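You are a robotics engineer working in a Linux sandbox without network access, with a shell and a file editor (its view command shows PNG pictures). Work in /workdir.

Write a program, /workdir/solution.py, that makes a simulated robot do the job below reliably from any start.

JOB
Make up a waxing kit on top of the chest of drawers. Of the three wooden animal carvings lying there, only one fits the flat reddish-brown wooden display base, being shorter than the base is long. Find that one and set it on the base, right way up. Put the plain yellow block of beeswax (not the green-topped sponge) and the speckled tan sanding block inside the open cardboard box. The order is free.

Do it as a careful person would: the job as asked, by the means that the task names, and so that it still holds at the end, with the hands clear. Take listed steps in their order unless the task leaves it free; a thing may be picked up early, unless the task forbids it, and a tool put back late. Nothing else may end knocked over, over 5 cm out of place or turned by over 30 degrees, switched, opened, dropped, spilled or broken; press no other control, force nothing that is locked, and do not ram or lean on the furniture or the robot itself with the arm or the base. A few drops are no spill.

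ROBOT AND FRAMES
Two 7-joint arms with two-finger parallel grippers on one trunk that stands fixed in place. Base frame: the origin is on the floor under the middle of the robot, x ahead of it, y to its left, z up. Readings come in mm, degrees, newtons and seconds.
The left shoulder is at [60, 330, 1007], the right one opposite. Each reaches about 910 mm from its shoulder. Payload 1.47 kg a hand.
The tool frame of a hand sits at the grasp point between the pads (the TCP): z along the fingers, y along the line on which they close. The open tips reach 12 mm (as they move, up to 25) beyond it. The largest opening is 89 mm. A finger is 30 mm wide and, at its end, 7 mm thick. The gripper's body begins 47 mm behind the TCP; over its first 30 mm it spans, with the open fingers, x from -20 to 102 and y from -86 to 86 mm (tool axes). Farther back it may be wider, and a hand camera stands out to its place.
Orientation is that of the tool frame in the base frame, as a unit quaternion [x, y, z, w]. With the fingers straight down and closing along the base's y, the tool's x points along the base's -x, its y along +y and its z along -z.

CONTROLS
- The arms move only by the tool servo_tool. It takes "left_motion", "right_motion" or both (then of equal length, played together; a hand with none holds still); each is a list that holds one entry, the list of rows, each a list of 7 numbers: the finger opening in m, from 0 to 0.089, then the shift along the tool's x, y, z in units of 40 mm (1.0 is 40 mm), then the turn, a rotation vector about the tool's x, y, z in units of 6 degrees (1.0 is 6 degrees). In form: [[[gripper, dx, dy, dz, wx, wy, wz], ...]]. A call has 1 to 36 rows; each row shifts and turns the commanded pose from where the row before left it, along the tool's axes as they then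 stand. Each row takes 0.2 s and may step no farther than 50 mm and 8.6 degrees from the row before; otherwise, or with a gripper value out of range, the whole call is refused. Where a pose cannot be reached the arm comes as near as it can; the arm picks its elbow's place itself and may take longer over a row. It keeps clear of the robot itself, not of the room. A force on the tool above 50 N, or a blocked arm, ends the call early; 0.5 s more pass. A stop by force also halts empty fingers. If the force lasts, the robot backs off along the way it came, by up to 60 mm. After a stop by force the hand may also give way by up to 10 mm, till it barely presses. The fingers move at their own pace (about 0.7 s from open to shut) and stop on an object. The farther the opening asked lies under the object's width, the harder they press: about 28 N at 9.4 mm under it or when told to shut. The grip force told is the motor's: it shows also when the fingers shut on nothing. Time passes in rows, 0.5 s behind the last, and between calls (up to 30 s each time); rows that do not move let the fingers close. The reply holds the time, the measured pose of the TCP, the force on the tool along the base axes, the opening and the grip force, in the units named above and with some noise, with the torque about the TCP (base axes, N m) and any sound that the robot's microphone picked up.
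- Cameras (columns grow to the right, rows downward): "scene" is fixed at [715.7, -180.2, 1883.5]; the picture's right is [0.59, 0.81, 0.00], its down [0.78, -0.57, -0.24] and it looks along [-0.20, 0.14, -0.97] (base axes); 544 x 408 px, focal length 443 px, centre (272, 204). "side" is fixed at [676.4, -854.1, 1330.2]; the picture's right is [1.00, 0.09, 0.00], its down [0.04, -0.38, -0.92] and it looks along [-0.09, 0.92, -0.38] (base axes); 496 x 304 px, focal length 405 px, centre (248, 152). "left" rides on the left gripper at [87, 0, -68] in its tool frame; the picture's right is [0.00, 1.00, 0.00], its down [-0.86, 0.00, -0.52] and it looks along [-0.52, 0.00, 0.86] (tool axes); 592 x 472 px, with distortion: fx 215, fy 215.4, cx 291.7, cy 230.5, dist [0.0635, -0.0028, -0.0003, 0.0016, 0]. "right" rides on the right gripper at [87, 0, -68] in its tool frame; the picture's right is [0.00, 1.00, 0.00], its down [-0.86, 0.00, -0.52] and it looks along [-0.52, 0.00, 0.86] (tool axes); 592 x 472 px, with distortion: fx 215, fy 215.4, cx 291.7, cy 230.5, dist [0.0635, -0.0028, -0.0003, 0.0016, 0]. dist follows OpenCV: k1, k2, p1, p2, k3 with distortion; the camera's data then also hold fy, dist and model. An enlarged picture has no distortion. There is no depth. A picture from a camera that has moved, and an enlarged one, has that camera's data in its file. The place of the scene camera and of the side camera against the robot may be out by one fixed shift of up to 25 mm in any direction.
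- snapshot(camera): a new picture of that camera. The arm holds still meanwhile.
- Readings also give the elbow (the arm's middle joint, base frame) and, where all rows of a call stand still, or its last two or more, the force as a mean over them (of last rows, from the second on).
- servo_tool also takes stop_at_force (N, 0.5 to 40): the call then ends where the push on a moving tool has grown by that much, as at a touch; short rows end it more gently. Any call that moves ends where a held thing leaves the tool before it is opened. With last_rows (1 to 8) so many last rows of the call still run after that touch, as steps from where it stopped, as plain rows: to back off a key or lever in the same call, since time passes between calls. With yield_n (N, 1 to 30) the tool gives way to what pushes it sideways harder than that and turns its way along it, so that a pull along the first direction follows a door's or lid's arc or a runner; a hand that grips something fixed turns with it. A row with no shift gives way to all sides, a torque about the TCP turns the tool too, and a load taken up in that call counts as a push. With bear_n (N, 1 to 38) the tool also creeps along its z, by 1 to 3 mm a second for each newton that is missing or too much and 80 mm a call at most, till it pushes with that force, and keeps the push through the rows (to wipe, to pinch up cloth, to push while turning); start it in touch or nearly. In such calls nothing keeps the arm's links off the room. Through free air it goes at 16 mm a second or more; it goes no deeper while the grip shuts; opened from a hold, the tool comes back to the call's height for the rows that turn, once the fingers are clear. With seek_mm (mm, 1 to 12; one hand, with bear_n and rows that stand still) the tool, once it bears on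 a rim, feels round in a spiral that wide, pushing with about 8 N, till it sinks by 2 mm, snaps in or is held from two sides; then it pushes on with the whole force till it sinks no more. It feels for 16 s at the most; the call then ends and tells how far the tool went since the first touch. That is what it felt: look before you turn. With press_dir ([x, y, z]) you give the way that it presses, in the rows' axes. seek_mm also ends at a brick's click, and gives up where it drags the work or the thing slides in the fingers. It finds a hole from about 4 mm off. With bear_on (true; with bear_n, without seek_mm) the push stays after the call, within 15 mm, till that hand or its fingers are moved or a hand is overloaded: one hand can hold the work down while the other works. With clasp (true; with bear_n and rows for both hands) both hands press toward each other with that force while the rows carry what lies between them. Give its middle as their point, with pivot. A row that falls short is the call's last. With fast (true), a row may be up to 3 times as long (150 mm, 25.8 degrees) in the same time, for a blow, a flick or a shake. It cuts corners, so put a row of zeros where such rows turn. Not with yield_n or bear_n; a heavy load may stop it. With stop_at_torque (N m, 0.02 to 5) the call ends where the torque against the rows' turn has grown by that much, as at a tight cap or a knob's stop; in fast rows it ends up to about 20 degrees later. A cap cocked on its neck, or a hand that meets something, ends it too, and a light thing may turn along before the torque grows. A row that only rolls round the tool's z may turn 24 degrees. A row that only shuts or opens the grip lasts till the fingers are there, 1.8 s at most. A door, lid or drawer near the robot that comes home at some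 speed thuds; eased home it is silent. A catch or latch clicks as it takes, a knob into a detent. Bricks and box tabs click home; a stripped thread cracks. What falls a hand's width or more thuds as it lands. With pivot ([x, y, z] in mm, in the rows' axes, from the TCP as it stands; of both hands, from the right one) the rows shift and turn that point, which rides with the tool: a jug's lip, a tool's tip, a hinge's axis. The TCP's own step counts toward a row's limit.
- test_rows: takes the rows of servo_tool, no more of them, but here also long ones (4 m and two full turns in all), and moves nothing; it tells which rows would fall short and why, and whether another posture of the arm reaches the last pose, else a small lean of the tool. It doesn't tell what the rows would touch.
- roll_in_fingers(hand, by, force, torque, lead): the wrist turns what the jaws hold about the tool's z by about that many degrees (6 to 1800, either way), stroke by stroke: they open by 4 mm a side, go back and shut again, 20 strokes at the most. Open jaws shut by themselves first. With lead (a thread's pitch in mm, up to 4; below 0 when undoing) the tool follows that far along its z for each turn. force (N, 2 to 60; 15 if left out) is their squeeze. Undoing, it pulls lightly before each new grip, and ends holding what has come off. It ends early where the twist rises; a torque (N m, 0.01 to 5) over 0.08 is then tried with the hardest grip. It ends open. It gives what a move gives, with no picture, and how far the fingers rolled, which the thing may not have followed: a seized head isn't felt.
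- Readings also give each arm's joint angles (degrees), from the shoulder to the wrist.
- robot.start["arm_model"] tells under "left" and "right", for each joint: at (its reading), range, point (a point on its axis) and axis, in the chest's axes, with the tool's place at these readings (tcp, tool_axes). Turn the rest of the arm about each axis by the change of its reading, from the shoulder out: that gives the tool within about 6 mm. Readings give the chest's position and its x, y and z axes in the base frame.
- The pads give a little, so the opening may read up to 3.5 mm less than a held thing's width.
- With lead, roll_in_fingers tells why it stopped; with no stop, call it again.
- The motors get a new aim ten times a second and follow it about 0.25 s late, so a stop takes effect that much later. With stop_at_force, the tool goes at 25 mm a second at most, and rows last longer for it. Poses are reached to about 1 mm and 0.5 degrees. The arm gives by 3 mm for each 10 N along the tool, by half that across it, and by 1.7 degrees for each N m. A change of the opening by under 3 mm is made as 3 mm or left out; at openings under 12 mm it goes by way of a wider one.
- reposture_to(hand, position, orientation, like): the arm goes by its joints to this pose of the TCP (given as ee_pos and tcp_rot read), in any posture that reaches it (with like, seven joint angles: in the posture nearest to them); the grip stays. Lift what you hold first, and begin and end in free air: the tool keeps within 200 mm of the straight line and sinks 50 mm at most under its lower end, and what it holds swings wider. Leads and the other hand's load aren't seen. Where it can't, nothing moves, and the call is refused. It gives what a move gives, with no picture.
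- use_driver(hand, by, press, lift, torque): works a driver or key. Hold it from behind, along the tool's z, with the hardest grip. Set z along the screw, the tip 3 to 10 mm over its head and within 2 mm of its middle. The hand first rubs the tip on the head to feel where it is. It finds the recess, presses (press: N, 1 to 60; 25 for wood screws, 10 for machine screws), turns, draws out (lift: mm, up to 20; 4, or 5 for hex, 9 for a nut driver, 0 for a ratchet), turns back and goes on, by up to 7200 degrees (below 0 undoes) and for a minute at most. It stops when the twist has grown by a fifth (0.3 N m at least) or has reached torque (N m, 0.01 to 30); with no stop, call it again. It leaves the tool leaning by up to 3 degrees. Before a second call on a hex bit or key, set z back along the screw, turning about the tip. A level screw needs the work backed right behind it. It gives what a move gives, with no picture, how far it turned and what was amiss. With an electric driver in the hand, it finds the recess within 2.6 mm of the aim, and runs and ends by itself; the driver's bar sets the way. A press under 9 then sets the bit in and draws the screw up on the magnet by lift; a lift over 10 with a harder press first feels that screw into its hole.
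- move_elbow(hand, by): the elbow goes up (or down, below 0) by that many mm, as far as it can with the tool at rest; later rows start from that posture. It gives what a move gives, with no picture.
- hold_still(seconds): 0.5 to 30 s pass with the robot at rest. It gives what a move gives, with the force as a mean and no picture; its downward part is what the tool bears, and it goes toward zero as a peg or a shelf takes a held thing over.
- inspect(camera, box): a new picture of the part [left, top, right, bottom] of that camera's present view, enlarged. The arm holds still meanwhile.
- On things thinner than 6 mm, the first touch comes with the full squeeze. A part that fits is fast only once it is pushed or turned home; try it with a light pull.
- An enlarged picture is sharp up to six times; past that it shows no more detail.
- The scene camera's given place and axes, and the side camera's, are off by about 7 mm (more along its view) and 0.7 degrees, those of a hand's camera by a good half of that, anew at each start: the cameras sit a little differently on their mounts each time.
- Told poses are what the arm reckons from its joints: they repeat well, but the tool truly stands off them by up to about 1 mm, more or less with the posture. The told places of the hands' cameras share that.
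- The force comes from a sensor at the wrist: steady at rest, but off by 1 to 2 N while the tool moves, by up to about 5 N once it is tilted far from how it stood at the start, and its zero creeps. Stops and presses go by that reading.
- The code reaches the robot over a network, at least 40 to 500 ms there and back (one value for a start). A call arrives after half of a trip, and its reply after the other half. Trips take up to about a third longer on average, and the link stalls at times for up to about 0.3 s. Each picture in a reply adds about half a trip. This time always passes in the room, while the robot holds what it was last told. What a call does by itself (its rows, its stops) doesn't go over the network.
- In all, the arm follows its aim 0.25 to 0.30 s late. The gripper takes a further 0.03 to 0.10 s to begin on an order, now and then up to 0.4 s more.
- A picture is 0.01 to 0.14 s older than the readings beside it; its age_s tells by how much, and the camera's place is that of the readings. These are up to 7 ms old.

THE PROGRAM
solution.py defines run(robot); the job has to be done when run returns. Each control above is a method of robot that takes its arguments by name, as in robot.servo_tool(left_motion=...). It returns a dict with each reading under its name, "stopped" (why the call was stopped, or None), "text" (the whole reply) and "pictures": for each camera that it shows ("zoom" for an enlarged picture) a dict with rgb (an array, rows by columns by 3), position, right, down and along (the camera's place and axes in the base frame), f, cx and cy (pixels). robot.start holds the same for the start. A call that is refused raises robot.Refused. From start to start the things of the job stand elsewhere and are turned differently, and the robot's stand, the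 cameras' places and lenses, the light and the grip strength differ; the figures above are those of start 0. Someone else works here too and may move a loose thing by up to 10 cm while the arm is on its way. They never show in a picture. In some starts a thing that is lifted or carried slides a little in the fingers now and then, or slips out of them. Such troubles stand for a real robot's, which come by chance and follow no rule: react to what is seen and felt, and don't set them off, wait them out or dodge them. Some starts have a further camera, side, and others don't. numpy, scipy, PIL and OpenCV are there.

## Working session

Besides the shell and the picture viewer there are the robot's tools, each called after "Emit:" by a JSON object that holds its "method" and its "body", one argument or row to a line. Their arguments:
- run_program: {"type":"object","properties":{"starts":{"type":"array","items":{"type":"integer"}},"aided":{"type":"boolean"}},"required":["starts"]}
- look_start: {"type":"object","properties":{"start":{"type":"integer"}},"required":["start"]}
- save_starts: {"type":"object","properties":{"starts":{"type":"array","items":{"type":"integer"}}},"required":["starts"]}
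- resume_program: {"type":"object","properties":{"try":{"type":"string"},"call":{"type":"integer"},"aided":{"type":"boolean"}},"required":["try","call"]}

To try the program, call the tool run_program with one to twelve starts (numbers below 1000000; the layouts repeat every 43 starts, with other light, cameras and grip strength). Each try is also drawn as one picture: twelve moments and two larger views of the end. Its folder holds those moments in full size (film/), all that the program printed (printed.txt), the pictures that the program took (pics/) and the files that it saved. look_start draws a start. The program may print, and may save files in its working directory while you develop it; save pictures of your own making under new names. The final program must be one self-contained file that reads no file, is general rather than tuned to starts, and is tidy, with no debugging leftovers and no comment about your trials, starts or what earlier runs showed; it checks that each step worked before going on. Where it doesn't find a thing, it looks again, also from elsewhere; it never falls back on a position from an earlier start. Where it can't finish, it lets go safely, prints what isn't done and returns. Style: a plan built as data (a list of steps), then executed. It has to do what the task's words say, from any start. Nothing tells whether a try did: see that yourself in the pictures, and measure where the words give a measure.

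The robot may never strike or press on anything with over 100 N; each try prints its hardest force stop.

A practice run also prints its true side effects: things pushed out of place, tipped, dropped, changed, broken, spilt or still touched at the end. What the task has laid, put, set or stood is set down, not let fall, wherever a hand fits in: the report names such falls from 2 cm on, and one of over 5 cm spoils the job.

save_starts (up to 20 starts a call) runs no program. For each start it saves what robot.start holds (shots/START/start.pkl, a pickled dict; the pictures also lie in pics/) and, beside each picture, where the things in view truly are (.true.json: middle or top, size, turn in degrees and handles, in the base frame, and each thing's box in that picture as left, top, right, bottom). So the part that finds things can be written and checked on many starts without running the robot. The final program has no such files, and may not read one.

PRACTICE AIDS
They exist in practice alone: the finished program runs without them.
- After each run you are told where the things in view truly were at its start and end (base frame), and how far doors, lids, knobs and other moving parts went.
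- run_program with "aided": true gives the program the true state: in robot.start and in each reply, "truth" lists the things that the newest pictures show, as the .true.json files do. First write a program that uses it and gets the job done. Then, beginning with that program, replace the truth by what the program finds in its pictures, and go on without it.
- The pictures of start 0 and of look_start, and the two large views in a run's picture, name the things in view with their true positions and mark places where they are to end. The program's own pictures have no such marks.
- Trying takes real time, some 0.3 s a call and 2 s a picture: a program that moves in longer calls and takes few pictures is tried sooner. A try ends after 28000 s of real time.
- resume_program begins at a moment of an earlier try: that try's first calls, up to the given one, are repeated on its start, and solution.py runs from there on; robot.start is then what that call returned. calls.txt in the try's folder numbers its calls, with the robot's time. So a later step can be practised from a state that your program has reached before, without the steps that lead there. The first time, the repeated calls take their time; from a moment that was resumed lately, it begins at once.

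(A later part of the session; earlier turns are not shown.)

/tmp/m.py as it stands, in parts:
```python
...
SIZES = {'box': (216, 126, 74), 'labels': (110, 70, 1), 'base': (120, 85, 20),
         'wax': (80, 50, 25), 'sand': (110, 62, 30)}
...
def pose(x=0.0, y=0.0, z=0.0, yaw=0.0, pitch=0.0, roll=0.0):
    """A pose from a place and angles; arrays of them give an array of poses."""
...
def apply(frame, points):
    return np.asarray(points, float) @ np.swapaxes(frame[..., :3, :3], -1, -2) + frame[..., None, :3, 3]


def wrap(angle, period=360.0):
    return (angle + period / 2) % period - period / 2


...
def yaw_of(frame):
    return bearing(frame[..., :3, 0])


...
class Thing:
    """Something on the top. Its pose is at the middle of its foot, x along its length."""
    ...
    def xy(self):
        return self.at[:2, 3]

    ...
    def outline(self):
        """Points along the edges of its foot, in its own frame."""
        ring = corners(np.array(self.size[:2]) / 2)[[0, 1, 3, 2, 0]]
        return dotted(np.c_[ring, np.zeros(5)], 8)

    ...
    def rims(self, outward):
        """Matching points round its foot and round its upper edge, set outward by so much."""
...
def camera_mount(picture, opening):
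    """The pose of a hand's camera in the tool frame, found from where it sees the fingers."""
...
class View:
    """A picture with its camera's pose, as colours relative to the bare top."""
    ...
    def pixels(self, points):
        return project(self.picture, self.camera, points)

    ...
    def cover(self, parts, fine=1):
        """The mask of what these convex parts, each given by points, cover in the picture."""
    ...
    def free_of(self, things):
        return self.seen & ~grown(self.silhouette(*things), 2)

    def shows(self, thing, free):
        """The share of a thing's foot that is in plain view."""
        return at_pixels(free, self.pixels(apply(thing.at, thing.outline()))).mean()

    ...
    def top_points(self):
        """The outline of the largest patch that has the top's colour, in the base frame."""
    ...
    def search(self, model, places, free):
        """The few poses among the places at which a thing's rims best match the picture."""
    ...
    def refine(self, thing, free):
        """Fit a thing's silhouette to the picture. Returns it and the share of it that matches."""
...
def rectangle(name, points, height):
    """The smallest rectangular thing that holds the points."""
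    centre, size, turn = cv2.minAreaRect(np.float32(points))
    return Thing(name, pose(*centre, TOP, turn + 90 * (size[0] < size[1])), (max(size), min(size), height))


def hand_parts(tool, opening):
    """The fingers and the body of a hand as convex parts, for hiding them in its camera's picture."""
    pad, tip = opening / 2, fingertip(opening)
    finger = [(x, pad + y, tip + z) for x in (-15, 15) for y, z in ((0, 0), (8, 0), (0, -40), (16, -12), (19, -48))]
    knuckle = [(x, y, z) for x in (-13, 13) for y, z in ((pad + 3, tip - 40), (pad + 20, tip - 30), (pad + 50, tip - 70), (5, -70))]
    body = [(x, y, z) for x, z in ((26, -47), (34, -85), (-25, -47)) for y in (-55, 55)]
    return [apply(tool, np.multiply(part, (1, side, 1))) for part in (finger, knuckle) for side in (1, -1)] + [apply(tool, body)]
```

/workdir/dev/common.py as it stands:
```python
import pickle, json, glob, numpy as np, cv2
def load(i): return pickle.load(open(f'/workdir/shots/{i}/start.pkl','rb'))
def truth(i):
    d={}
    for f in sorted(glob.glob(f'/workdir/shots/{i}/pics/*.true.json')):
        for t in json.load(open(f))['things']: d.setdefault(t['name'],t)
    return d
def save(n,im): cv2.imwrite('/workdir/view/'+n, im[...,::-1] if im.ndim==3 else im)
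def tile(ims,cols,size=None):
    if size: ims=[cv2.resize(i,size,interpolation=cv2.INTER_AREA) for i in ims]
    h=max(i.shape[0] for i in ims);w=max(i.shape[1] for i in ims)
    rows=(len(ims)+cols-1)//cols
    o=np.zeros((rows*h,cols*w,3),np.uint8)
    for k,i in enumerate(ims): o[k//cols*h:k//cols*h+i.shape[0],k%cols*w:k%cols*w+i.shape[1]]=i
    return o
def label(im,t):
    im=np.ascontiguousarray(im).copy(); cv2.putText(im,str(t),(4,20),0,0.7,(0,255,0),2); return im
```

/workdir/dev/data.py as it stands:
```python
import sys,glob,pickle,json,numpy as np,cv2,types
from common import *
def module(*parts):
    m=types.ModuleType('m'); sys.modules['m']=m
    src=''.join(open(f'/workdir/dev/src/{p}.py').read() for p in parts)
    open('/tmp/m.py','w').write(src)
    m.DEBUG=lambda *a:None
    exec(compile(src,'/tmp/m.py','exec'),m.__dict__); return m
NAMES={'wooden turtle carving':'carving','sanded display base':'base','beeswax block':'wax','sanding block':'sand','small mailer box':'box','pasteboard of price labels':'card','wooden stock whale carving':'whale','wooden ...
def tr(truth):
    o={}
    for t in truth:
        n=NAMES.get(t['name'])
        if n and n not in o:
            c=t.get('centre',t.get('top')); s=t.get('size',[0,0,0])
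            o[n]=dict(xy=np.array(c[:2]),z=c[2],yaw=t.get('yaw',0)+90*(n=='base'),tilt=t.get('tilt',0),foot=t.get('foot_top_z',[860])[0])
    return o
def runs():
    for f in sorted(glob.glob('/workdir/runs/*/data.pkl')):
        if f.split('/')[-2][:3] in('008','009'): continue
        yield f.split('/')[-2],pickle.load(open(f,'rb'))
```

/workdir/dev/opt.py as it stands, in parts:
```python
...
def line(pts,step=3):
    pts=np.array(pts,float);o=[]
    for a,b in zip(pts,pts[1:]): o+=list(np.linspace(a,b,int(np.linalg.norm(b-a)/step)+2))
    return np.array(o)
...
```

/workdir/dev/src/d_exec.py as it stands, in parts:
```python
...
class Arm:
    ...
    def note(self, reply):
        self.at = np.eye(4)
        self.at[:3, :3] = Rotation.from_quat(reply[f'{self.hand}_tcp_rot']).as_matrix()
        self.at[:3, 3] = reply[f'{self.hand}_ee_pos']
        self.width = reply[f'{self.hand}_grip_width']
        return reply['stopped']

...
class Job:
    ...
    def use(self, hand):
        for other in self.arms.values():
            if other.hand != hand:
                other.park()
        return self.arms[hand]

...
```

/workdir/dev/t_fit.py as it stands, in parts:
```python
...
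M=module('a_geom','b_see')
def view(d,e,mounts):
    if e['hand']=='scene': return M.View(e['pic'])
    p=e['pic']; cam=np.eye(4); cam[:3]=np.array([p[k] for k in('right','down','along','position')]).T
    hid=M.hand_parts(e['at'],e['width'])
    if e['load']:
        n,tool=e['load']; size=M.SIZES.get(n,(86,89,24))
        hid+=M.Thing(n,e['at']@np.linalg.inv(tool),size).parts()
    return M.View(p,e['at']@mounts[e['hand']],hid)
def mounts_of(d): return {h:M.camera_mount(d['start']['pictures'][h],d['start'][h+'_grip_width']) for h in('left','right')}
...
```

View /workdir/view/g.png

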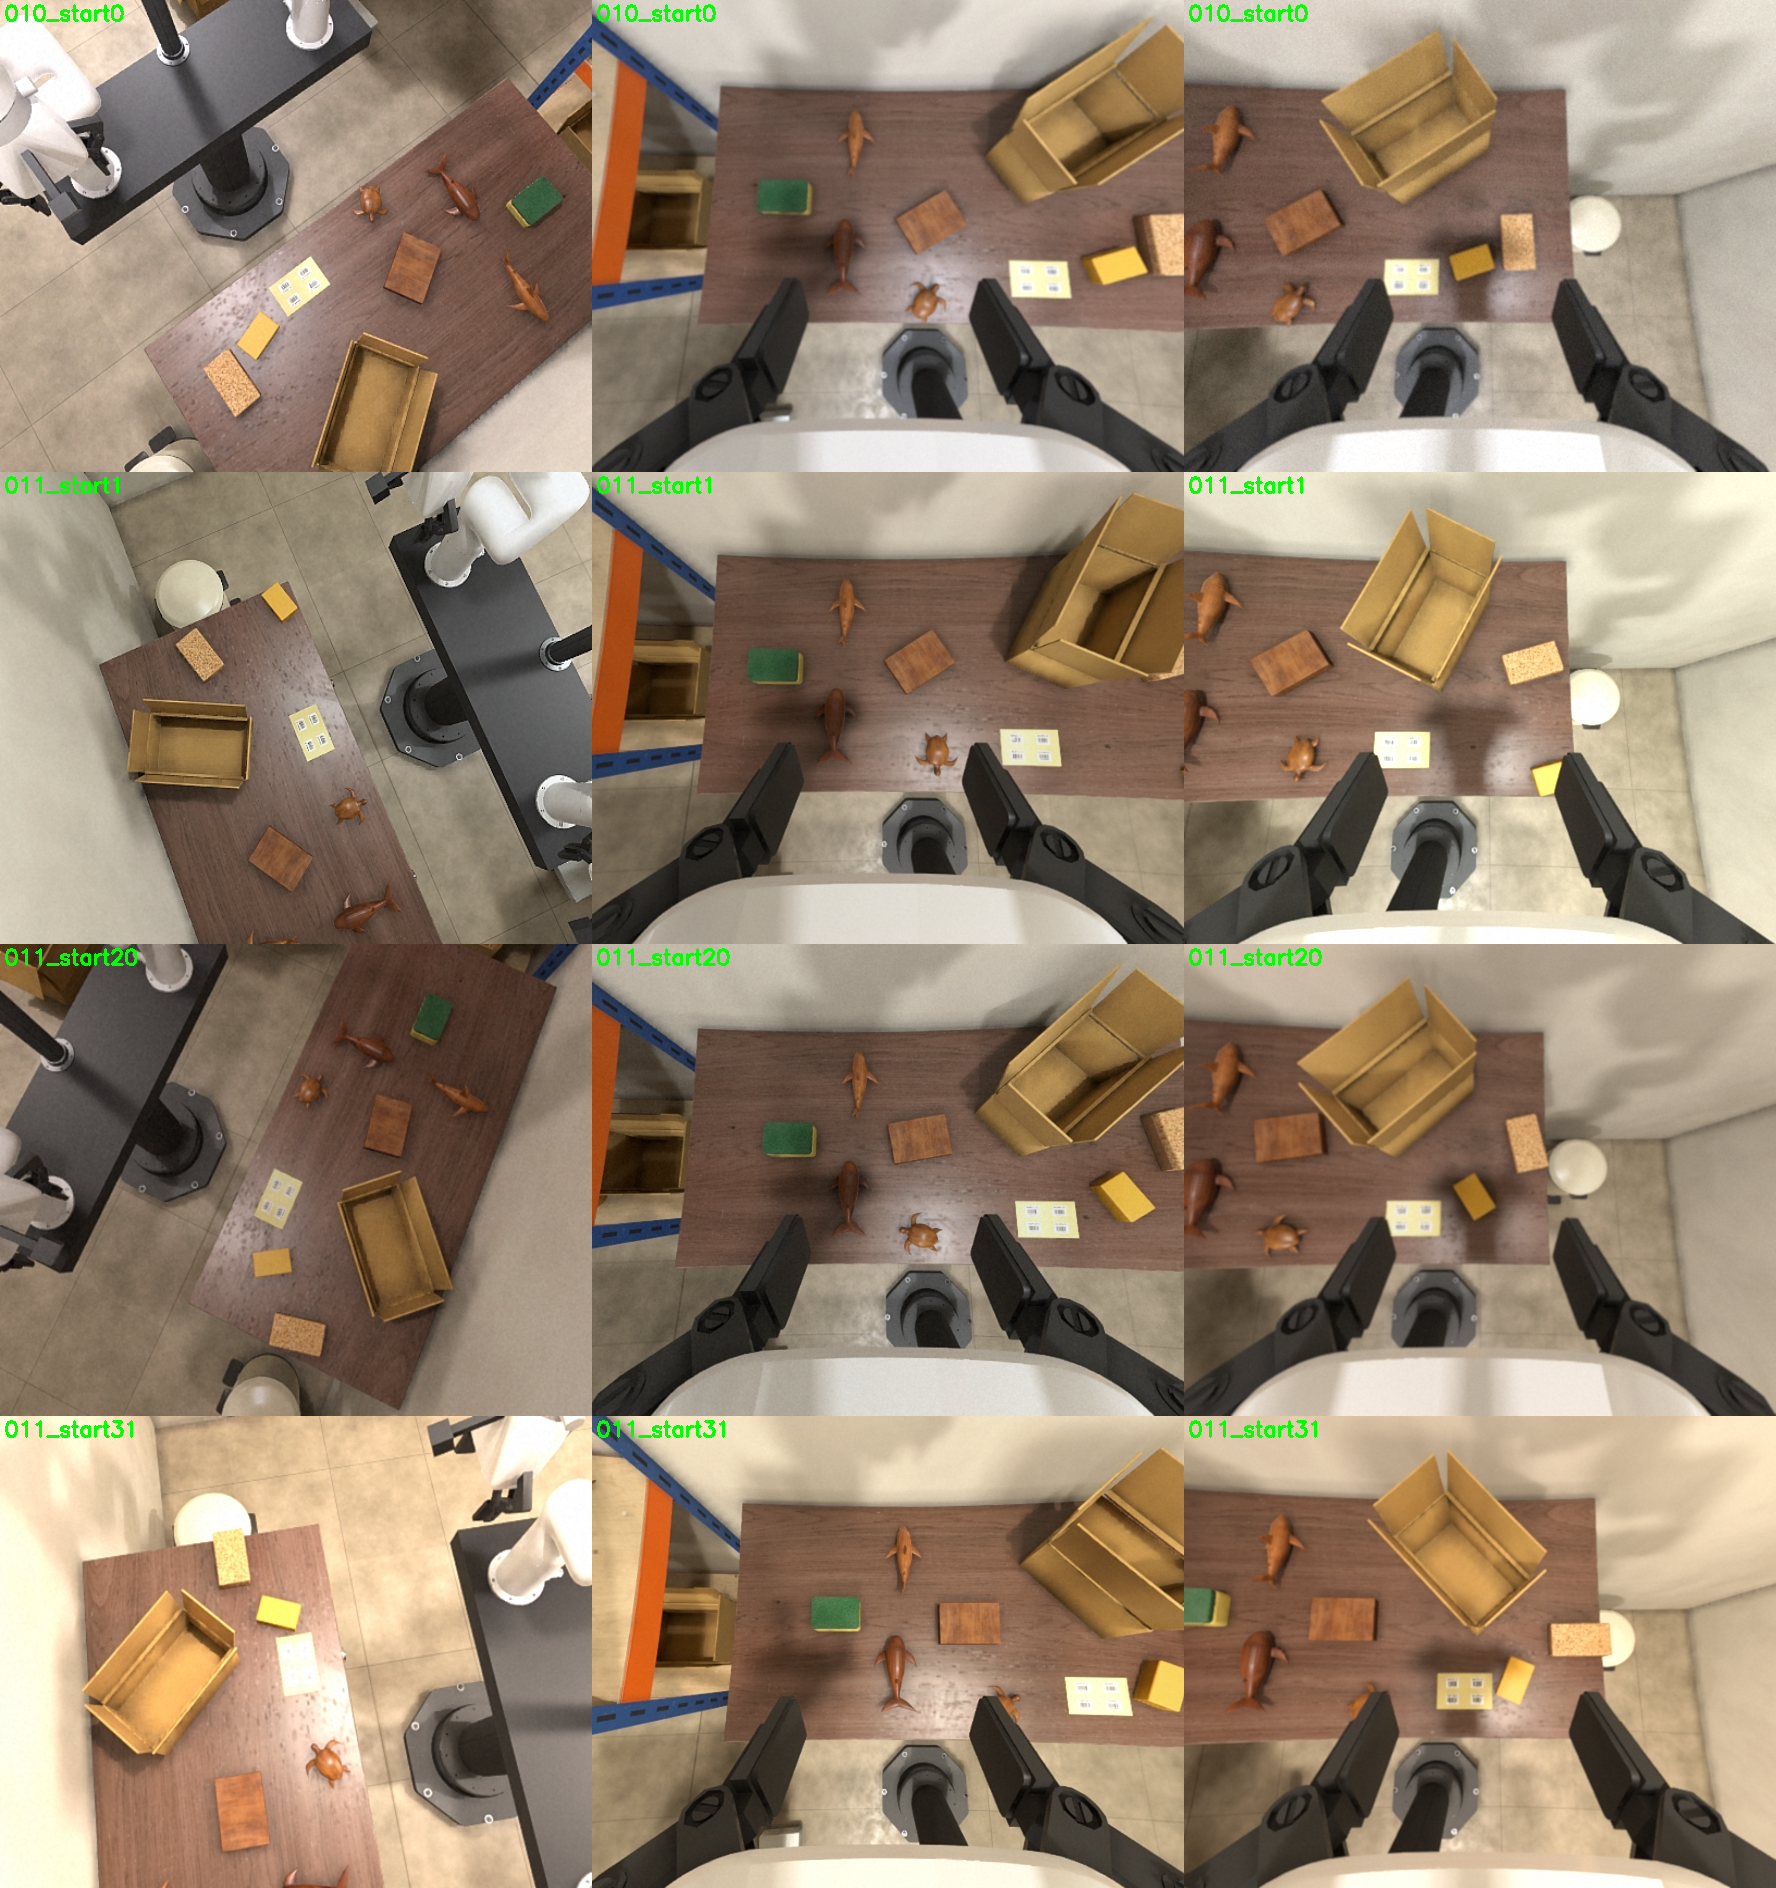

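```bash
cd /workdir/dev; cat > t_top.py <<'E'
from t_fit import *
ims=[]
for i in range(60):
    s=load(i); v=M.View(s['pictures']['scene']); p=v.top_points(); t=M.rectangle('top',p,0)
    print(i,t.xy.round(),np.round(t.size[:2]),round(float(M.wrap(M.yaw_of(t.at)-90,180))),end=' | ' if i%3<2 else '\n')
    im=s['pictures']['scene']['rgb'].copy(); cv2.polylines(im,[v.pixels(M.apply(t.at,t.outline())).astype(np.int32)],True,(0,255,0),2)
    ims.append(label(im,i))
save('g.png',tile(ims,8,(240,180)))
print()
for r,d in runs():
    m=mounts_of(d); P=[view(d,d['data'][i],m).top_points() for i in (1,2)]
    t=M.rectangle('top',np.concatenate(P),0); print(r,t.xy.round(),np.round(t.size[:2]),round(float(M.wrap(M.yaw_of(t.at)-90,180)),1))
E
python t_top.py
```

```text
0 [756. 259.] [688. 512.] 0 | 1 [734. 139.] [680. 416.] 67 | 2 [733. 155.] [872. 509.] 0
3 [759. 317.] [632. 511.] 1 | 4 [739. 172.] [740. 512.] -1 | 5 [732. -17.] [742. 511.] 0
6 [784.  22.] [871. 542.] 0 | 7 [722. 161.] [974. 513.] 16 | 8 [788. 136.] [1029.  505.] 1
9 [774. 161.] [745. 512.] 0 | 10 [810. 144.] [1042.  518.] 1 | 11 [758.  49.] [1034.  511.] 1
12 [755. 253.] [722. 516.] 0 | 13 [763.  22.] [889. 513.] 1 | 14 [342. 708.] [671. 510.] 45
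15 [749. 285.] [618. 510.] 0 | 16 [732. 231.] [705. 503.] 1 | 17 [715. 333.] [533. 505.] 1
18 [814.  94.] [1035.  514.] 1 | 19 [767.  49.] [1107.  455.] 29 | 20 [732. 323.] [718. 516.] 0
21 [805.  34.] [925. 512.] 0 | 22 [ 741. -107.] [733. 506.] 0 | 23 [748.  89.] [1011.  503.] 0
24 [748.  75.] [1016.  504.] 0 | 25 [722. 277.] [585. 469.] 1 | 26 [726. 277.] [643. 569.] 29
27 [742. 213.] [666. 515.] 0 | 28 [744. 226.] [690. 499.] 0 | 29 [786. 269.] [668. 518.] -1
30 [748.  40.] [943. 506.] 0 | 31 [ 743. -137.] [697. 519.] 0 | 32 [497. 640.] [1037.  517.] 46
33 [708. 228.] [670. 513.] 1 | 34 [796. 276.] [664. 501.] 3 | 35 [770.  38.] [1052.  521.] -1
36 [752. -48.] [891. 514.] 0 | 37 [738. 239.] [637. 505.] 2 | 38 [784.   6.] [1048.  466.] 4
39 [765. -41.] [824. 510.] 1 | 40 [794.  43.] [995. 515.] 1 | 41 [728.  98.] [1037.  500.] 3
42 [729.  35.] [1031.  513.] -1 | 43 [749. 239.] [743. 503.] 3 | 44 [687. 190.] [883. 427.] 32
45 [736. 162.] [857. 511.] 1 | 46 [750.  90.] [1013.  522.] 1 | 47 [745.  65.] [1035.  508.] 0
48 [659. 256.] [799. 364.] 39 | 49 [808.  73.] [936. 510.] 0 | 50 [733. 318.] [651. 510.] 0
51 [781. 312.] [683. 503.] 1 | 52 [806. 179.] [721. 502.] 1 | 53 [815. -37.] [688. 513.] 0
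54 [736.  38.] [1019.  508.] 0 | 55 [698. 172.] [835. 423.] 30 | 56 [755.  47.] [1087.  457.] 17
57 [451. 592.] [922. 494.] 45 | 58 [733. 297.] [650. 510.] 1 | 59 [728. 129.] [947. 509.] 0

010_start0 [746.  84.] [1006.  503.] 0.1
011_start1 [748.  85.] [1007.  504.] 0.2
011_start20 [750. 133.] [1002.  504.] 0.1
011_start31 [749.  33.] [1007.  504.] -0.1
011_start47 [750.  34.] [1005.  502.] 0.1
011_start6 [797.  84.] [1010.  500.] 0.2
011_start9 [799.  34.] [1008.  502.] 0.1
```

View /workdir/view/g.png

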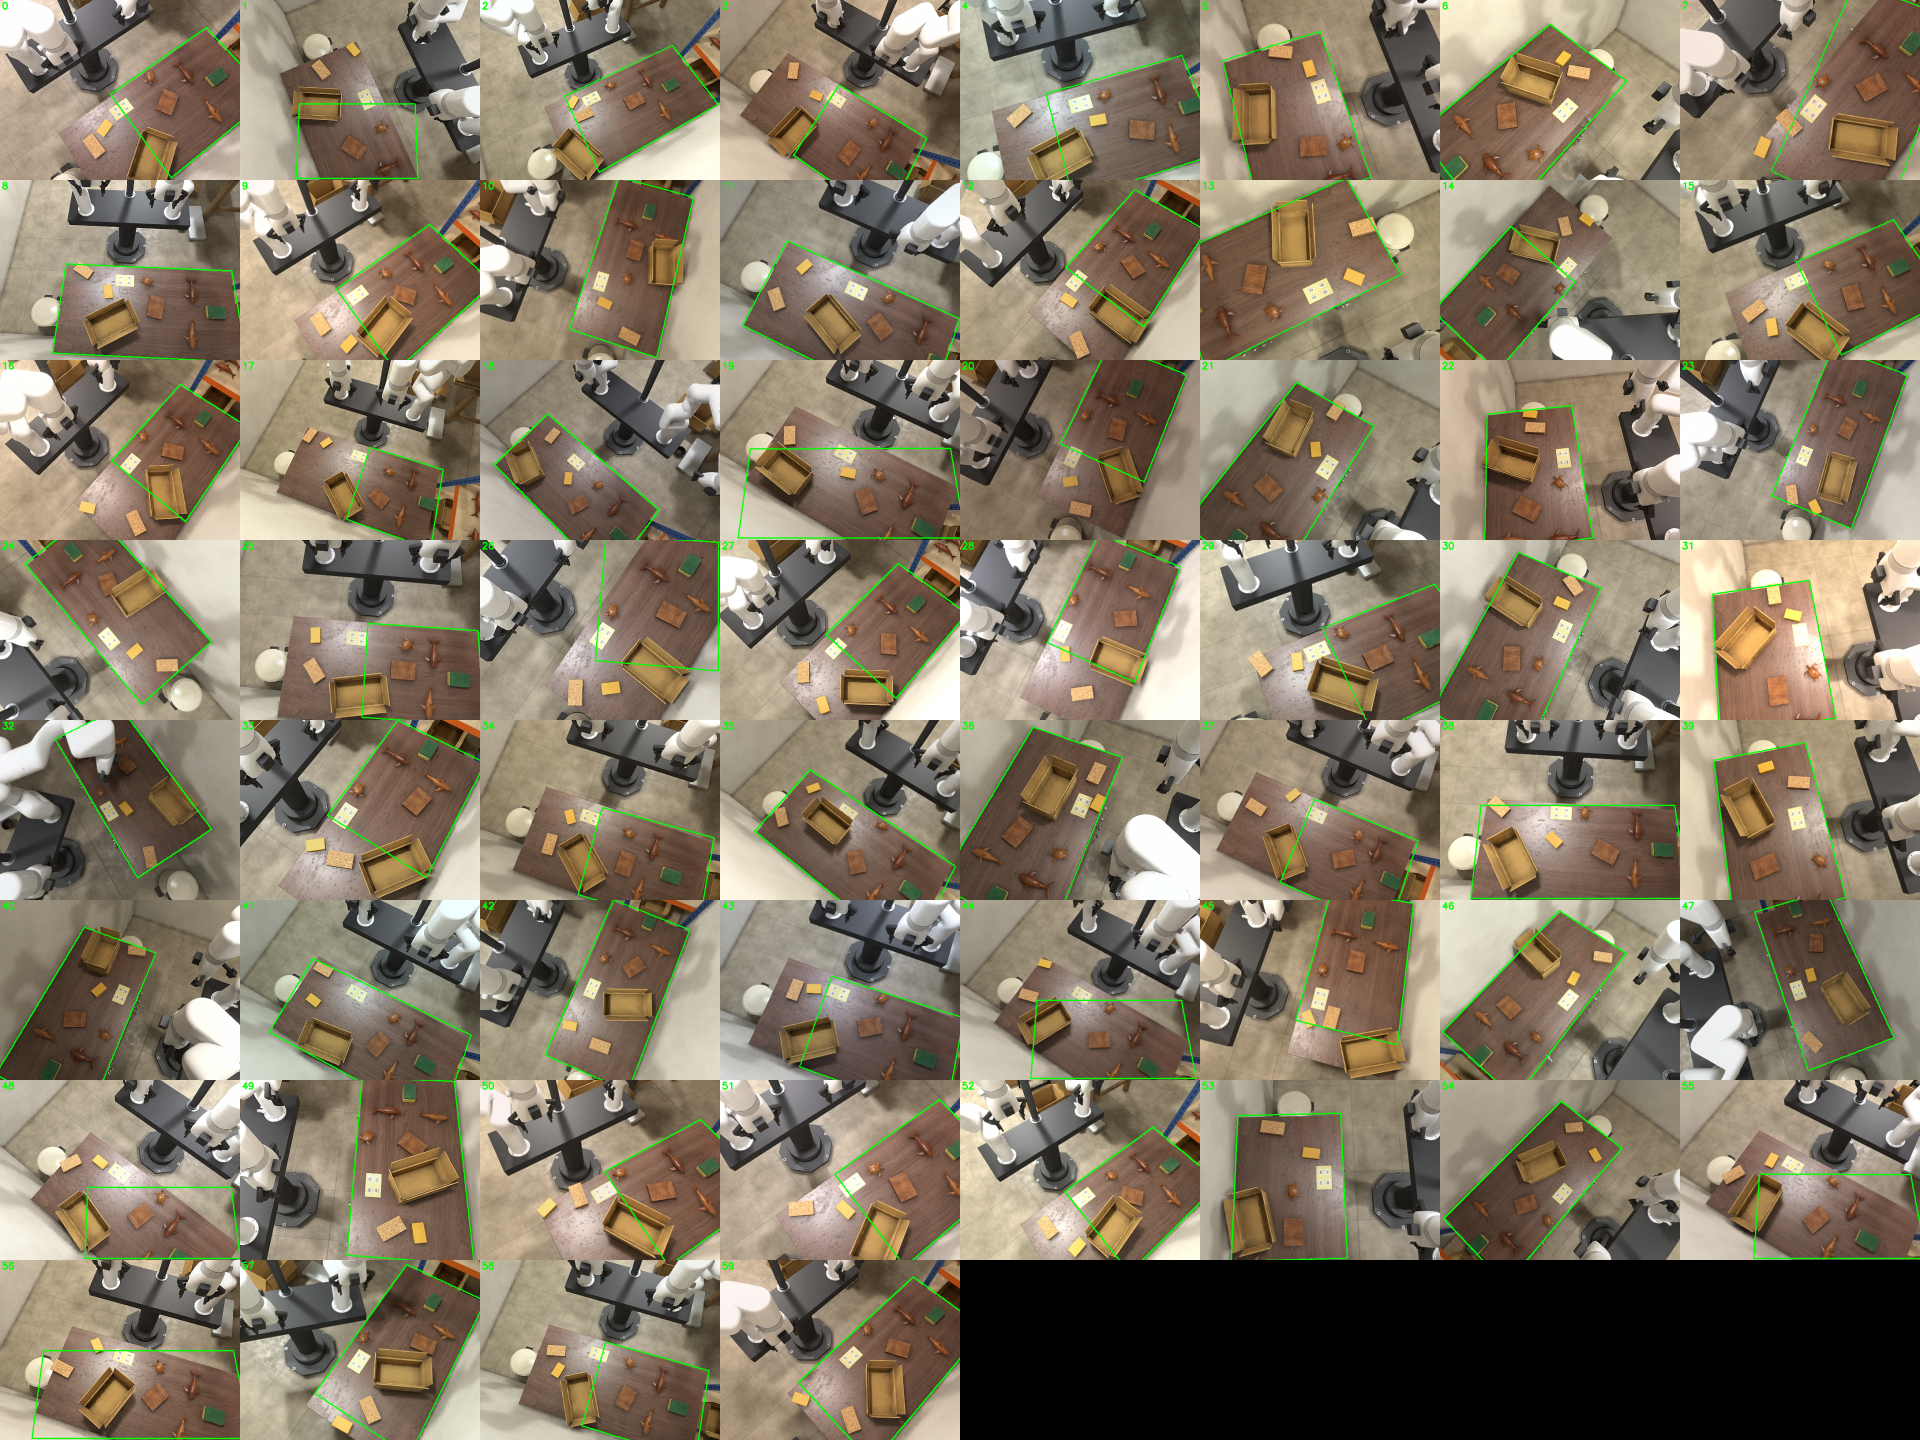

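```bash
cd /workdir/dev; python - <<'E'
from data import *
import collections
T=collections.defaultdict(list)
for i in range(60):
    for n,t in truth(i).items():
        if 'tilt' in t: T[n].append((t['tilt'],*t['size']))
for n in T: a=np.array(T[n]); print(n,len(a),a.min(0),a.max(0))
for r,d in runs():
    print(r,[ (i,e['name'],e['load'][0][0] if e.get('load') else '') for i,e in enumerate(d['data'])][3:]) if r in('010_start0','011_start47') else 0
d=dict(runs())['010_start0']
for t in d['data'][1]['truth']: print({k:t[k] for k in t if k in('name','size','foot_top_z')}) if 'label' not in t['name'] else 0
E
```

```text
wooden turtle carving 60 [ 1. 86. 89. 24.] [ 4. 86. 89. 24.]
sanded display base 60 [  0.  85. 120.  20.] [  0.  85. 120.  20.]
beeswax block 60 [ 0. 80. 50. 25.] [ 0. 80. 50. 25.]
sanding block 60 [  0. 110.  62.  30.] [  0. 110.  62.  30.]
dolphin price label 50 [ 0. 26. 20.  0.] [ 0. 26. 20.  0.]
turtle price label 48 [ 0. 26. 20.  0.] [ 0. 26. 20.  0.]
pasteboard of price labels 39 [  0.  70. 110.   1.] [  0.  70. 110.   1.]
shark price label 33 [ 0. 26. 20.  0.] [ 0. 26. 20.  0.]
whale price label 30 [ 0. 26. 20.  0.] [ 0. 26. 20.  0.]
wooden stock whale carving 11 [  0. 150.  90.  37.] [  0. 150.  90.  37.]
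wooden stock dolphin carving 2 [  0. 156.  66.  57.] [  0. 156.  66.  57.]
010_start0 [(3, 'base', ''), (4, 'carving', ''), (5, 'carving', ''), (6, 'base', ''), (7, 'carving', ''), (8, 'carving', ''), (9, 'base', ''), (10, 'carving', ''), (11, 'carving', ''), (12, 'base', 'c'), (13, 'base', ''), (14, 'box', ''), (15, 'wax', ''), (16, 'wax', ''), (17, 'box', ''), (18, 'wax', ''), (19, 'wax', ''), (20, 'wax', ''), (21, 'box', ''), (22, 'box', ''), (23, 'sand', ''), (24, 'sand', ''), (25, 'sand', ''), (26, 'sand', ''), (27, 'box', 's'), (28, 'box', ''), (29, 'wax', ''), (30, 'wax', ''), (31, 'box', 'w'), (32, 'box', ''), (33, 'box', ''), (34, 'box', '')]
011_start47 [(3, 'base', ''), (4, 'carving', ''), (5, 'carving', ''), (6, 'base', ''), (7, 'carving', ''), (8, 'carving', ''), (9, 'base', 'c'), (10, 'base', ''), (11, 'box', ''), (12, 'box', ''), (13, 'box', ''), (14, 'sand', ''), (15, 'sand', ''), (16, 'box', 's'), (17, 'box', ''), (18, 'wax', ''), (19, 'wax', ''), (20, 'wax', ''), (21, 'box', 'w'), (22, 'box', ''), (23, 'box', ''), (24, 'box', '')]
{'name': 'wooden turtle carving', 'size': [86.0, 89.0, 24.0], 'foot_top_z': [860.0, 884.0]}
{'name': 'sanded display base', 'size': [85.0, 120.0, 20.0], 'foot_top_z': [860.0, 880.0]}
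{'name': 'beeswax block', 'size': [80.0, 50.0, 25.0], 'foot_top_z': [860.0, 885.0]}
{'name': 'small mailer box', 'size': [210.0, 120.0]}
{'name': 'sanding block', 'size': [110.0, 62.0, 30.0], 'foot_top_z': [860.0, 890.0]}
{'name': 'wooden stock whale carving', 'size': [150.0, 90.0, 37.0], 'foot_top_z': [860.0, 898.0]}
{'name': 'small mailer box second short flap'}
{'name': 'dish sponge'}
{'name': 'wooden reef shark carving', 'size': [170.0, 85.0, 57.0], 'foot_top_z': [852.0, 928.0]}
```

```bash
cd /workdir/dev; cat > t_search.py <<'E'
from t_fit import *
E=collections.defaultdict(list); t0=time.time(); nv=0
for r,d in runs():
    mounts=mounts_of(d)
    top=M.rectangle('top',np.concatenate([view(d,d['data'][i],mounts).top_points() for i in (1,2)]),0)
    g=np.stack(np.meshgrid(np.arange(-520,521,5),np.arange(-260,261,5),0),-1).reshape(-1,3); places=M.apply(top.at,g)[:,:2]
    for i,e in enumerate(d['data']):
        if e['hand']=='scene' or (i>2 and i%3): continue
        v=view(d,e,mounts); t=tr(e['truth']); nv+=1
        if 'card' in t: t['labels']=t['card']
        T={n:M.Thing(n,M.pose(*o['xy'],860,o['yaw']+90*(n=='labels')),M.SIZES[n]) for n,o in t.items() if n in M.SIZES and o['foot']<862}
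        h=v.camera[2,3]-880; pl=places[np.linalg.norm(places-v.camera[:2,3],axis=1)<1.2*h]
        for n in M.LOOKS:
            free=v.free_of([T['box']] if n!='box' and 'box' in T else [])
            c=[v.refine(x,free) for x in v.search(M.Thing(n,M.pose(),M.SIZES[n]),pl,free)]
            good=[s for f,s in c if n in T and np.linalg.norm(f.xy-T[n].xy)<12 and abs(M.wrap(M.yaw_of(f.at)-M.yaw_of(T[n].at),180))<8]
            bad=[(s,f) for f,s in c if s not in good and s>.5]
            vis=n in T and v.shows(T[n],free)>.7 and np.linalg.norm(T[n].xy-v.camera[:2,3])<1.1*h
            if vis:
                E[n].append(max(good+[0]))
                if E[n][-1]<.65: print('miss',r,i,n,np.round(E[n][-1],2),round(np.linalg.norm(T[n].xy-v.camera[:2,3])/h,2),len(c))
            for s,f in bad:
                o=min(t,key=lambda k:np.linalg.norm(t[k]['xy']-f.xy)); print('false',r,i,n,round(s,2),'near',o,np.linalg.norm(t[o]['xy']-f.xy).round(),'true',np.round(max(good+[0]),2))
for n in E: print(n,len(E[n]),np.percentile(E[n],[0,10,50]).round(2))
print((time.time()-t0)/nv)
E
python t_search.py
```

```text
false 010_start0 1 labels 1.0 near wax 129.0 true 0
false 010_start0 1 labels 0.57 near wax 113.0 true 0
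false 010_start0 1 labels 0.64 near wax 155.0 true 0
false 010_start0 1 wax 0.62 near wax 27.0 true 1.0
false 010_start0 1 sand 0.54 near base 10.0 true 0
false 010_start0 1 sand 0.66 near base 7.0 true 0
false 010_start0 2 labels 0.59 near card 43.0 true 1.0
false 010_start0 2 labels 0.66 near card 20.0 true 1.0
false 010_start0 3 box 0.51 near box 62.0 true 1.0
false 010_start0 3 labels 0.62 near card 19.0 true 1.0
false 010_start0 3 labels 0.61 near card 31.0 true 1.0
false 010_start0 3 wax 0.62 near wax 26.0 true 0.95
false 010_start0 3 sand 0.68 near base 9.0 true 0
false 010_start0 3 sand 0.66 near base 6.0 true 0
false 010_start0 6 box 0.52 near box 61.0 true 1.0
false 010_start0 6 labels 0.61 near card 43.0 true 1.0
false 010_start0 6 labels 0.65 near card 29.0 true 1.0
false 010_start0 6 wax 0.55 near wax 27.0 true 0.95
false 010_start0 6 sand 0.67 near base 8.0 true 0
false 010_start0 6 sand 0.67 near base 6.0 true 0
false 010_start0 9 box 0.52 near box 62.0 true 0.99
false 010_start0 9 labels 0.59 near card 43.0 true 1.0
false 010_start0 9 labels 0.62 near card 28.0 true 1.0
false 010_start0 9 wax 0.64 near wax 26.0 true 0.98
false 010_start0 9 sand 0.66 near base 8.0 true 0
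false 010_start0 9 sand 0.67 near base 6.0 true 0
false 010_start0 12 labels 0.52 near card 43.0 true 0.66
false 010_start0 12 sand 0.53 near base 30.0 true 0
false 010_start0 12 sand 0.54 near base 31.0 true 0
false 010_start0 15 labels 0.55 near card 29.0 true 1.0
false 010_start0 15 labels 0.51 near card 28.0 true 1.0
false 010_start0 15 base 0.57 near carving 17.0 true 0.99
false 010_start0 18 labels 0.58 near card 29.0 true 1.0
false 010_start0 18 labels 0.51 near card 27.0 true 1.0
false 010_start0 18 base 0.55 near carving 37.0 true 0.99
false 010_start0 18 base 0.54 near carving 16.0 true 0.99
false 010_start0 21 base 0.78 near carving 46.0 true 0.79
false 010_start0 21 sand 0.76 near carving 14.0 true 0
false 010_start0 21 sand 0.6 near carving 45.0 true 0
false 010_start0 27 box 0.52 near box 65.0 true 0
false 010_start0 27 base 0.58 near carving 27.0 true 0.67
false 010_start0 33 base 0.78 near carving 24.0 true 0.94
false 010_start0 33 base 0.6 near carving 26.0 true 0.94
false 010_start0 33 sand 0.58 near carving 32.0 true 0
false 011_start1 1 labels 0.65 near card 27.0 true 1.0
false 011_start1 1 base 0.54 near base 14.0 true 1.0
false 011_start1 1 wax 0.6 near sponge 171.0 true 0
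false 011_start1 1 sand 0.68 near base 7.0 true 0
false 011_start1 1 sand 0.65 near base 10.0 true 0
false 011_start1 2 labels 0.81 near sand 7.0 true 1.0
false 011_start1 2 labels 0.6 near card 18.0 true 1.0
false 011_start1 3 labels 0.68 near card 29.0 true 0.96
false 011_start1 3 sand 0.67 near base 6.0 true 0
false 011_start1 3 sand 0.64 near base 9.0 true 0
false 011_start1 6 base 0.51 near base 23.0 true 0
false 011_start1 6 base 0.51 near base 26.0 true 0
false 011_start1 6 sand 0.6 near base 32.0 true 0
false 011_start1 6 sand 0.6 near base 31.0 true 0
false 011_start1 9 labels 0.6 near wax 45.0 true 0
false 011_start1 9 labels 0.64 near wax 48.0 true 0
false 011_start1 12 labels 0.91 near sand 17.0 true 0.95
false 011_start1 12 labels 0.71 near sand 38.0 true 0.95
miss 011_start1 12 sand 0.0 0.76 3
false 011_start1 12 sand 0.57 near sand 20.0 true 0.0
false 011_start1 15 box 0.56 near box 62.0 true 0.87
false 011_start1 15 labels 0.6 near card 22.0 true 1.0
false 011_start1 15 base 0.56 near base 26.0 true 0.99
false 011_start1 15 base 0.57 near base 34.0 true 0.99
false 011_start1 15 sand 0.61 near sand 19.0 true 0.91
false 011_start1 18 base 0.54 near base 16.0 true 1.0
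false 011_start1 18 sand 0.65 near carving 42.0 true 0
false 011_start20 1 box 0.55 near box 12.0 true 0.96
false 011_start20 1 labels 1.0 near wax 129.0 true 0
false 011_start20 1 labels 0.67 near wax 116.0 true 0
false 011_start20 1 labels 0.64 near wax 156.0 true 0
false 011_start20 1 wax 0.64 near sponge 233.0 true 1.0
false 011_start20 1 sand 0.83 near base 3.0 true 0
false 011_start20 1 sand 0.85 near base 3.0 true 0
false 011_start20 2 labels 0.56 near card 32.0 true 1.0
false 011_start20 2 labels 0.58 near card 45.0 true 1.0
false 011_start20 2 base 0.58 near base 34.0 true 1.0
false 011_start20 2 sand 0.65 near base 13.0 true 1.0
false 011_start20 3 labels 0.65 near card 40.0 true 1.0
false 011_start20 3 labels 0.76 near card 16.0 true 1.0
false 011_start20 3 sand 0.63 near base 8.0 true 0
false 011_start20 3 sand 0.63 near base 6.0 true 0
false 011_start20 6 sand 0.54 near base 29.0 true 0
false 011_start20 6 sand 0.53 near base 30.0 true 0
false 011_start20 9 box 0.62 near box 67.0 true 0.79
false 011_start20 9 box 0.66 near box 66.0 true 0.79
false 011_start20 9 labels 0.71 near card 28.0 true 1.0
false 011_start20 9 labels 0.64 near card 26.0 true 1.0
false 011_start20 9 base 0.55 near carving 27.0 true 0.88
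false 011_start20 12 base 0.54 near carving 18.0 true 0.99
false 011_start20 15 wax 0.55 near wax 23.0 true 0.83
false 011_start31 1 box 0.59 near box 59.0 true 0.8
false 011_start31 1 labels 1.0 near wax 101.0 true 0
false 011_start31 1 labels 0.64 near wax 121.0 true 0
false 011_start31 1 wax 0.61 near sponge 248.0 true 0.91
false 011_start31 1 sand 0.65 near base 11.0 true 0
false 011_start31 1 sand 0.65 near base 7.0 true 0
false 011_start31 2 box 0.66 near box 16.0 true 0.93
false 011_start31 2 labels 0.75 near sand 10.0 true 1.0
false 011_start31 2 labels 0.52 near card 30.0 true 1.0
false 011_start31 2 sand 0.61 near base 13.0 true 0.67
false 011_start31 3 labels 0.54 near card 42.0 true 1.0
false 011_start31 3 wax 0.71 near wax 25.0 true 0.82
false 011_start31 3 sand 0.66 near base 7.0 true 0
false 011_start31 3 sand 0.67 near base 7.0 true 0
false 011_start31 6 labels 0.86 near card 28.0 true 0
false 011_start31 6 base 0.65 near base 26.0 true 0.98
false 011_start31 6 base 0.57 near base 25.0 true 0.98
false 011_start31 9 labels 0.64 near card 30.0 true 1.0
false 011_start31 9 base 0.63 near carving 16.0 true 1.0
false 011_start31 9 sand 0.71 near carving 8.0 true 0
false 011_start31 12 labels 0.62 near card 30.0 true 1.0
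false 011_start31 12 labels 0.63 near card 29.0 true 1.0
false 011_start31 12 base 0.65 near carving 16.0 true 1.0
false 011_start31 12 wax 0.6 near wax 22.0 true 0
false 011_start31 12 sand 0.64 near carving 7.0 true 0
false 011_start31 15 labels 0.73 near wax 24.0 true 0
false 011_start31 15 wax 0.6 near wax 20.0 true 0.83
false 011_start31 15 wax 0.67 near wax 20.0 true 0.83
false 011_start31 15 sand 0.63 near wax 11.0 true 0.79
false 011_start31 15 sand 0.77 near wax 36.0 true 0.79
false 011_start47 1 labels 0.58 near card 26.0 true 0.92
false 011_start47 1 sand 0.86 near base 4.0 true 0
false 011_start47 1 sand 0.86 near base 4.0 true 0
false 011_start47 2 labels 0.83 near sand 6.0 true 1.0
false 011_start47 2 labels 0.72 near card 27.0 true 1.0
false 011_start47 2 wax 0.56 near wax 18.0 true 0.84
false 011_start47 2 sand 0.64 near base 17.0 true 1.0
false 011_start47 3 labels 0.66 near wax 12.0 true 0.7
false 011_start47 3 labels 0.62 near wax 39.0 true 0.7
false 011_start47 3 wax 0.77 near wax 21.0 true 1.0
false 011_start47 3 sand 0.67 near base 6.0 true 0
false 011_start47 3 sand 0.64 near base 8.0 true 0
false 011_start47 3 sand 0.76 near wax 13.0 true 0
false 011_start47 6 labels 0.64 near wax 12.0 true 0.71
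false 011_start47 6 labels 0.77 near card 28.0 true 0.71
false 011_start47 6 wax 0.67 near wax 21.0 true 1.0
false 011_start47 6 sand 0.67 near base 8.0 true 0
false 011_start47 6 sand 0.67 near base 6.0 true 0
false 011_start47 6 sand 0.76 near wax 13.0 true 0
false 011_start47 9 base 0.56 near base 26.0 true 0
false 011_start47 15 sand 0.52 near sand 16.0 true 0.83
false 011_start47 18 base 0.58 near base 15.0 true 0.95
false 011_start47 18 sand 0.64 near wax 9.0 true 0
false 011_start6 1 labels 1.0 near box 191.0 true 0
false 011_start6 1 labels 0.62 near box 208.0 true 0
false 011_start6 1 labels 0.62 near sand 176.0 true 0
false 011_start6 1 sand 0.68 near base 11.0 true 0
false 011_start6 1 sand 0.52 near base 24.0 true 0
false 011_start6 2 labels 0.81 near sand 9.0 true 1.0
false 011_start6 2 labels 0.64 near card 28.0 true 1.0
false 011_start6 2 base 0.5 near base 37.0 true 1.0
false 011_start6 2 sand 0.94 near base 6.0 true 1.0
false 011_start6 3 sand 0.67 near base 6.0 true 0
false 011_start6 3 sand 0.66 near base 9.0 true 0
miss 011_start6 6 box 0 1.01 0
false 011_start6 6 base 0.51 near base 26.0 true 0
false 011_start6 6 base 0.51 near base 24.0 true 0
false 011_start6 6 sand 0.55 near base 31.0 true 0
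false 011_start6 6 sand 0.57 near base 29.0 true 0
false 011_start6 9 base 0.7 near carving 32.0 true 0.98
false 011_start6 9 base 0.55 near carving 23.0 true 0.98
false 011_start6 9 wax 0.71 near wax 21.0 true 0.79
false 011_start6 9 sand 0.59 near carving 12.0 true 0
false 011_start9 1 labels 1.0 near carving 203.0 true 0
false 011_start9 1 labels 0.61 near box 210.0 true 0
false 011_start9 1 labels 0.51 near carving 183.0 true 0
false 011_start9 1 wax 0.6 near sponge 186.0 true 0
false 011_start9 1 sand 0.86 near base 4.0 true 0
false 011_start9 1 sand 0.57 near base 31.0 true 0
false 011_start9 2 labels 0.54 near card 42.0 true 1.0
false 011_start9 2 base 0.68 near base 27.0 true 1.0
false 011_start9 2 base 0.64 near base 23.0 true 1.0
false 011_start9 2 sand 0.74 near base 10.0 true 0.98
false 011_start9 3 labels 0.64 near card 26.0 true 1.0
false 011_start9 3 labels 0.6 near card 18.0 true 1.0
false 011_start9 3 sand 0.67 near base 9.0 true 0
false 011_start9 3 sand 0.67 near base 7.0 true 0
false 011_start9 6 labels 0.6 near card 18.0 true 1.0
false 011_start9 6 labels 0.64 near card 26.0 true 1.0
false 011_start9 6 sand 0.68 near base 9.0 true 0
false 011_start9 6 sand 0.67 near base 7.0 true 0
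false 011_start9 9 sand 0.51 near base 30.0 true 0
false 011_start9 12 labels 0.54 near card 26.0 true 1.0
false 011_start9 12 labels 0.59 near card 42.0 true 1.0
false 011_start9 12 base 0.61 near carving 23.0 true 0
box 42 [0.   0.79 0.89]
base 34 [0.79 0.95 1.  ]
wax 17 [0.83 0.89 1.  ]
labels 23 [0.86 1.   1.  ]
sand 18 [0.   0.74 0.92]
1.2923882377558742
```

```bash
cd /workdir/dev; cat > t_col.py <<'E'
from t_fit import *
import pickle
F=collections.defaultdict(list)
def feats(v,th,free):
    face=v.cover([M.apply(th.at,th.rims(-6)[1])])&free
    if face.sum()<60: return None
    c=v.colour[face]; hp=(v.colour-v.smooth)[face]
    return [*np.median(c,0),hp[:,2].std(),hp[:,1].std(),np.median(abs(hp[:,2])),v.clipped[face].mean(),v.picture['f']/np.linalg.norm(th.at[:3,3]-v.camera[:3,3])]
for r,d in runs():
    mounts=mounts_of(d)
    for i,e in enumerate(d['data']):
        if e['hand']=='scene': continue
        v=view(d,e,mounts); t=tr(e['truth'])
        if 'card' in t: t['labels']=t['card']
        T={n:M.Thing(n,M.pose(*o['xy'],860,o['yaw']+90*(n=='labels')),M.SIZES[n]) for n,o in t.items() if n in M.SIZES and o['foot']<862}
        for n in T:
            if n=='box': continue
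            free=v.free_of([T['box']] if 'box' in T else [])
            if v.shows(T[n],free)<.7 or np.linalg.norm(T[n].xy-v.camera[:2,3])>1.2*(v.camera[2,3]-880): continue
            f=feats(v,T[n],free)
            if f: F[n].append(f)
for i in range(60):
    s=load(i); t=tr(truth(i).values())
    if 'card' in t: t['labels']=t['card']
    T={n:M.Thing(n,M.pose(*o['xy'],860,o['yaw']+90*(n=='labels')),M.SIZES[n]) for n,o in t.items() if n in M.SIZES}
    for h in('left','right'):
        at=np.eye(4); at[:3,:3]=M.Rotation.from_quat(s[h+'_tcp_rot']).as_matrix(); at[:3,3]=s[h+'_ee_pos']
        p=s['pictures'][h]; v=M.View(p,at@M.camera_mount(p,88.8),M.hand_parts(at,88.8))
        for n in T:
            if n=='box': continue
            free=v.free_of([T['box']])
            if v.shows(T[n],free)<.7 or np.linalg.norm(T[n].xy-v.camera[:2,3])>1.2*(v.camera[2,3]-880): continue
            f=feats(v,T[n],free)
            if f: F[n+'0'].append(f)
pickle.dump(dict(F),open('/tmp/F.pkl','wb'))
import matplotlib; matplotlib.use('Agg'); import matplotlib.pyplot as plt
fig,ax=plt.subplots(2,2,figsize=(15,12))
for n in F:
    a=np.array(F[n]); c={'wax':'y','sand':'m','base':'r','labels':'g'}[n.rstrip('0')]; m='x' if n[-1]=='0' else 'o'
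    for A,(i,j) in zip(ax.ravel(),((0,1),(0,2),(7,5),(1,2))): A.plot(a[:,i],a[:,j],c+m,label=n); A.set_title(f'{i} {j}')
ax[0,0].legend(); plt.savefig('/workdir/view/g.png',dpi=80)
E
python t_col.py 2>&1 | tail -5
```

```text
Traceback (most recent call last):
  File "/workdir/dev/t_col.py", line 36, in <module>
    import matplotlib; matplotlib.use('Agg'); import matplotlib.pyplot as plt
    ^^^^^^^^^^^^^^^^^
ModuleNotFoundError: No module named 'matplotlib'
```

```bash
cd /workdir/dev; cat >> common.py <<'E'
def scatter(sets,i,j,size=600):
    allp=np.concatenate([np.array(a)[:,[i,j]] for a,c in sets]); lo,hi=allp.min(0),allp.max(0)
    im=np.full((size,size,3),255,np.uint8); f=lambda p:(int(40+(p[0]-lo[0])/(hi[0]-lo[0])*(size-60)),int(size-30-(p[1]-lo[1])/(hi[1]-lo[1])*(size-60)))
    for k in range(6):
        q=lo+(hi-lo)*k/5; u=f(q); cv2.line(im,(u[0],0),(u[0],size),(220,)*3); cv2.line(im,(0,u[1]),(size,u[1]),(220,)*3)
        cv2.putText(im,'%.2f'%q[0],(u[0]-20,size-8),0,.45,(0,0,0)); cv2.putText(im,'%.2f'%q[1],(0,u[1]),0,.45,(0,0,0))
    for a,c in sets:
        for p in np.array(a)[:,[i,j]]: cv2.circle(im,f(p),3,c,-1)
    return label(im,f'          x={i} y={j}')
E
python - <<'E'
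from common import *
F=pickle.load(open('/tmp/F.pkl','rb')); C={'wax':(220,200,0),'sand':(200,0,200),'base':(200,0,0),'labels':(0,160,0)}
S=[(F[n],C[n.rstrip('0')]) for n in F]; print({n:len(F[n]) for n in F})
save('g.png',tile([scatter(S,*ij) for ij in((0,1),(0,2),(7,5),(1,2))],2))
E
```

```text
{'base': 74, 'wax': 58, 'sand': 38, 'labels': 61, 'base0': 23, 'wax0': 55, 'labels0': 74, 'sand0': 30}
```

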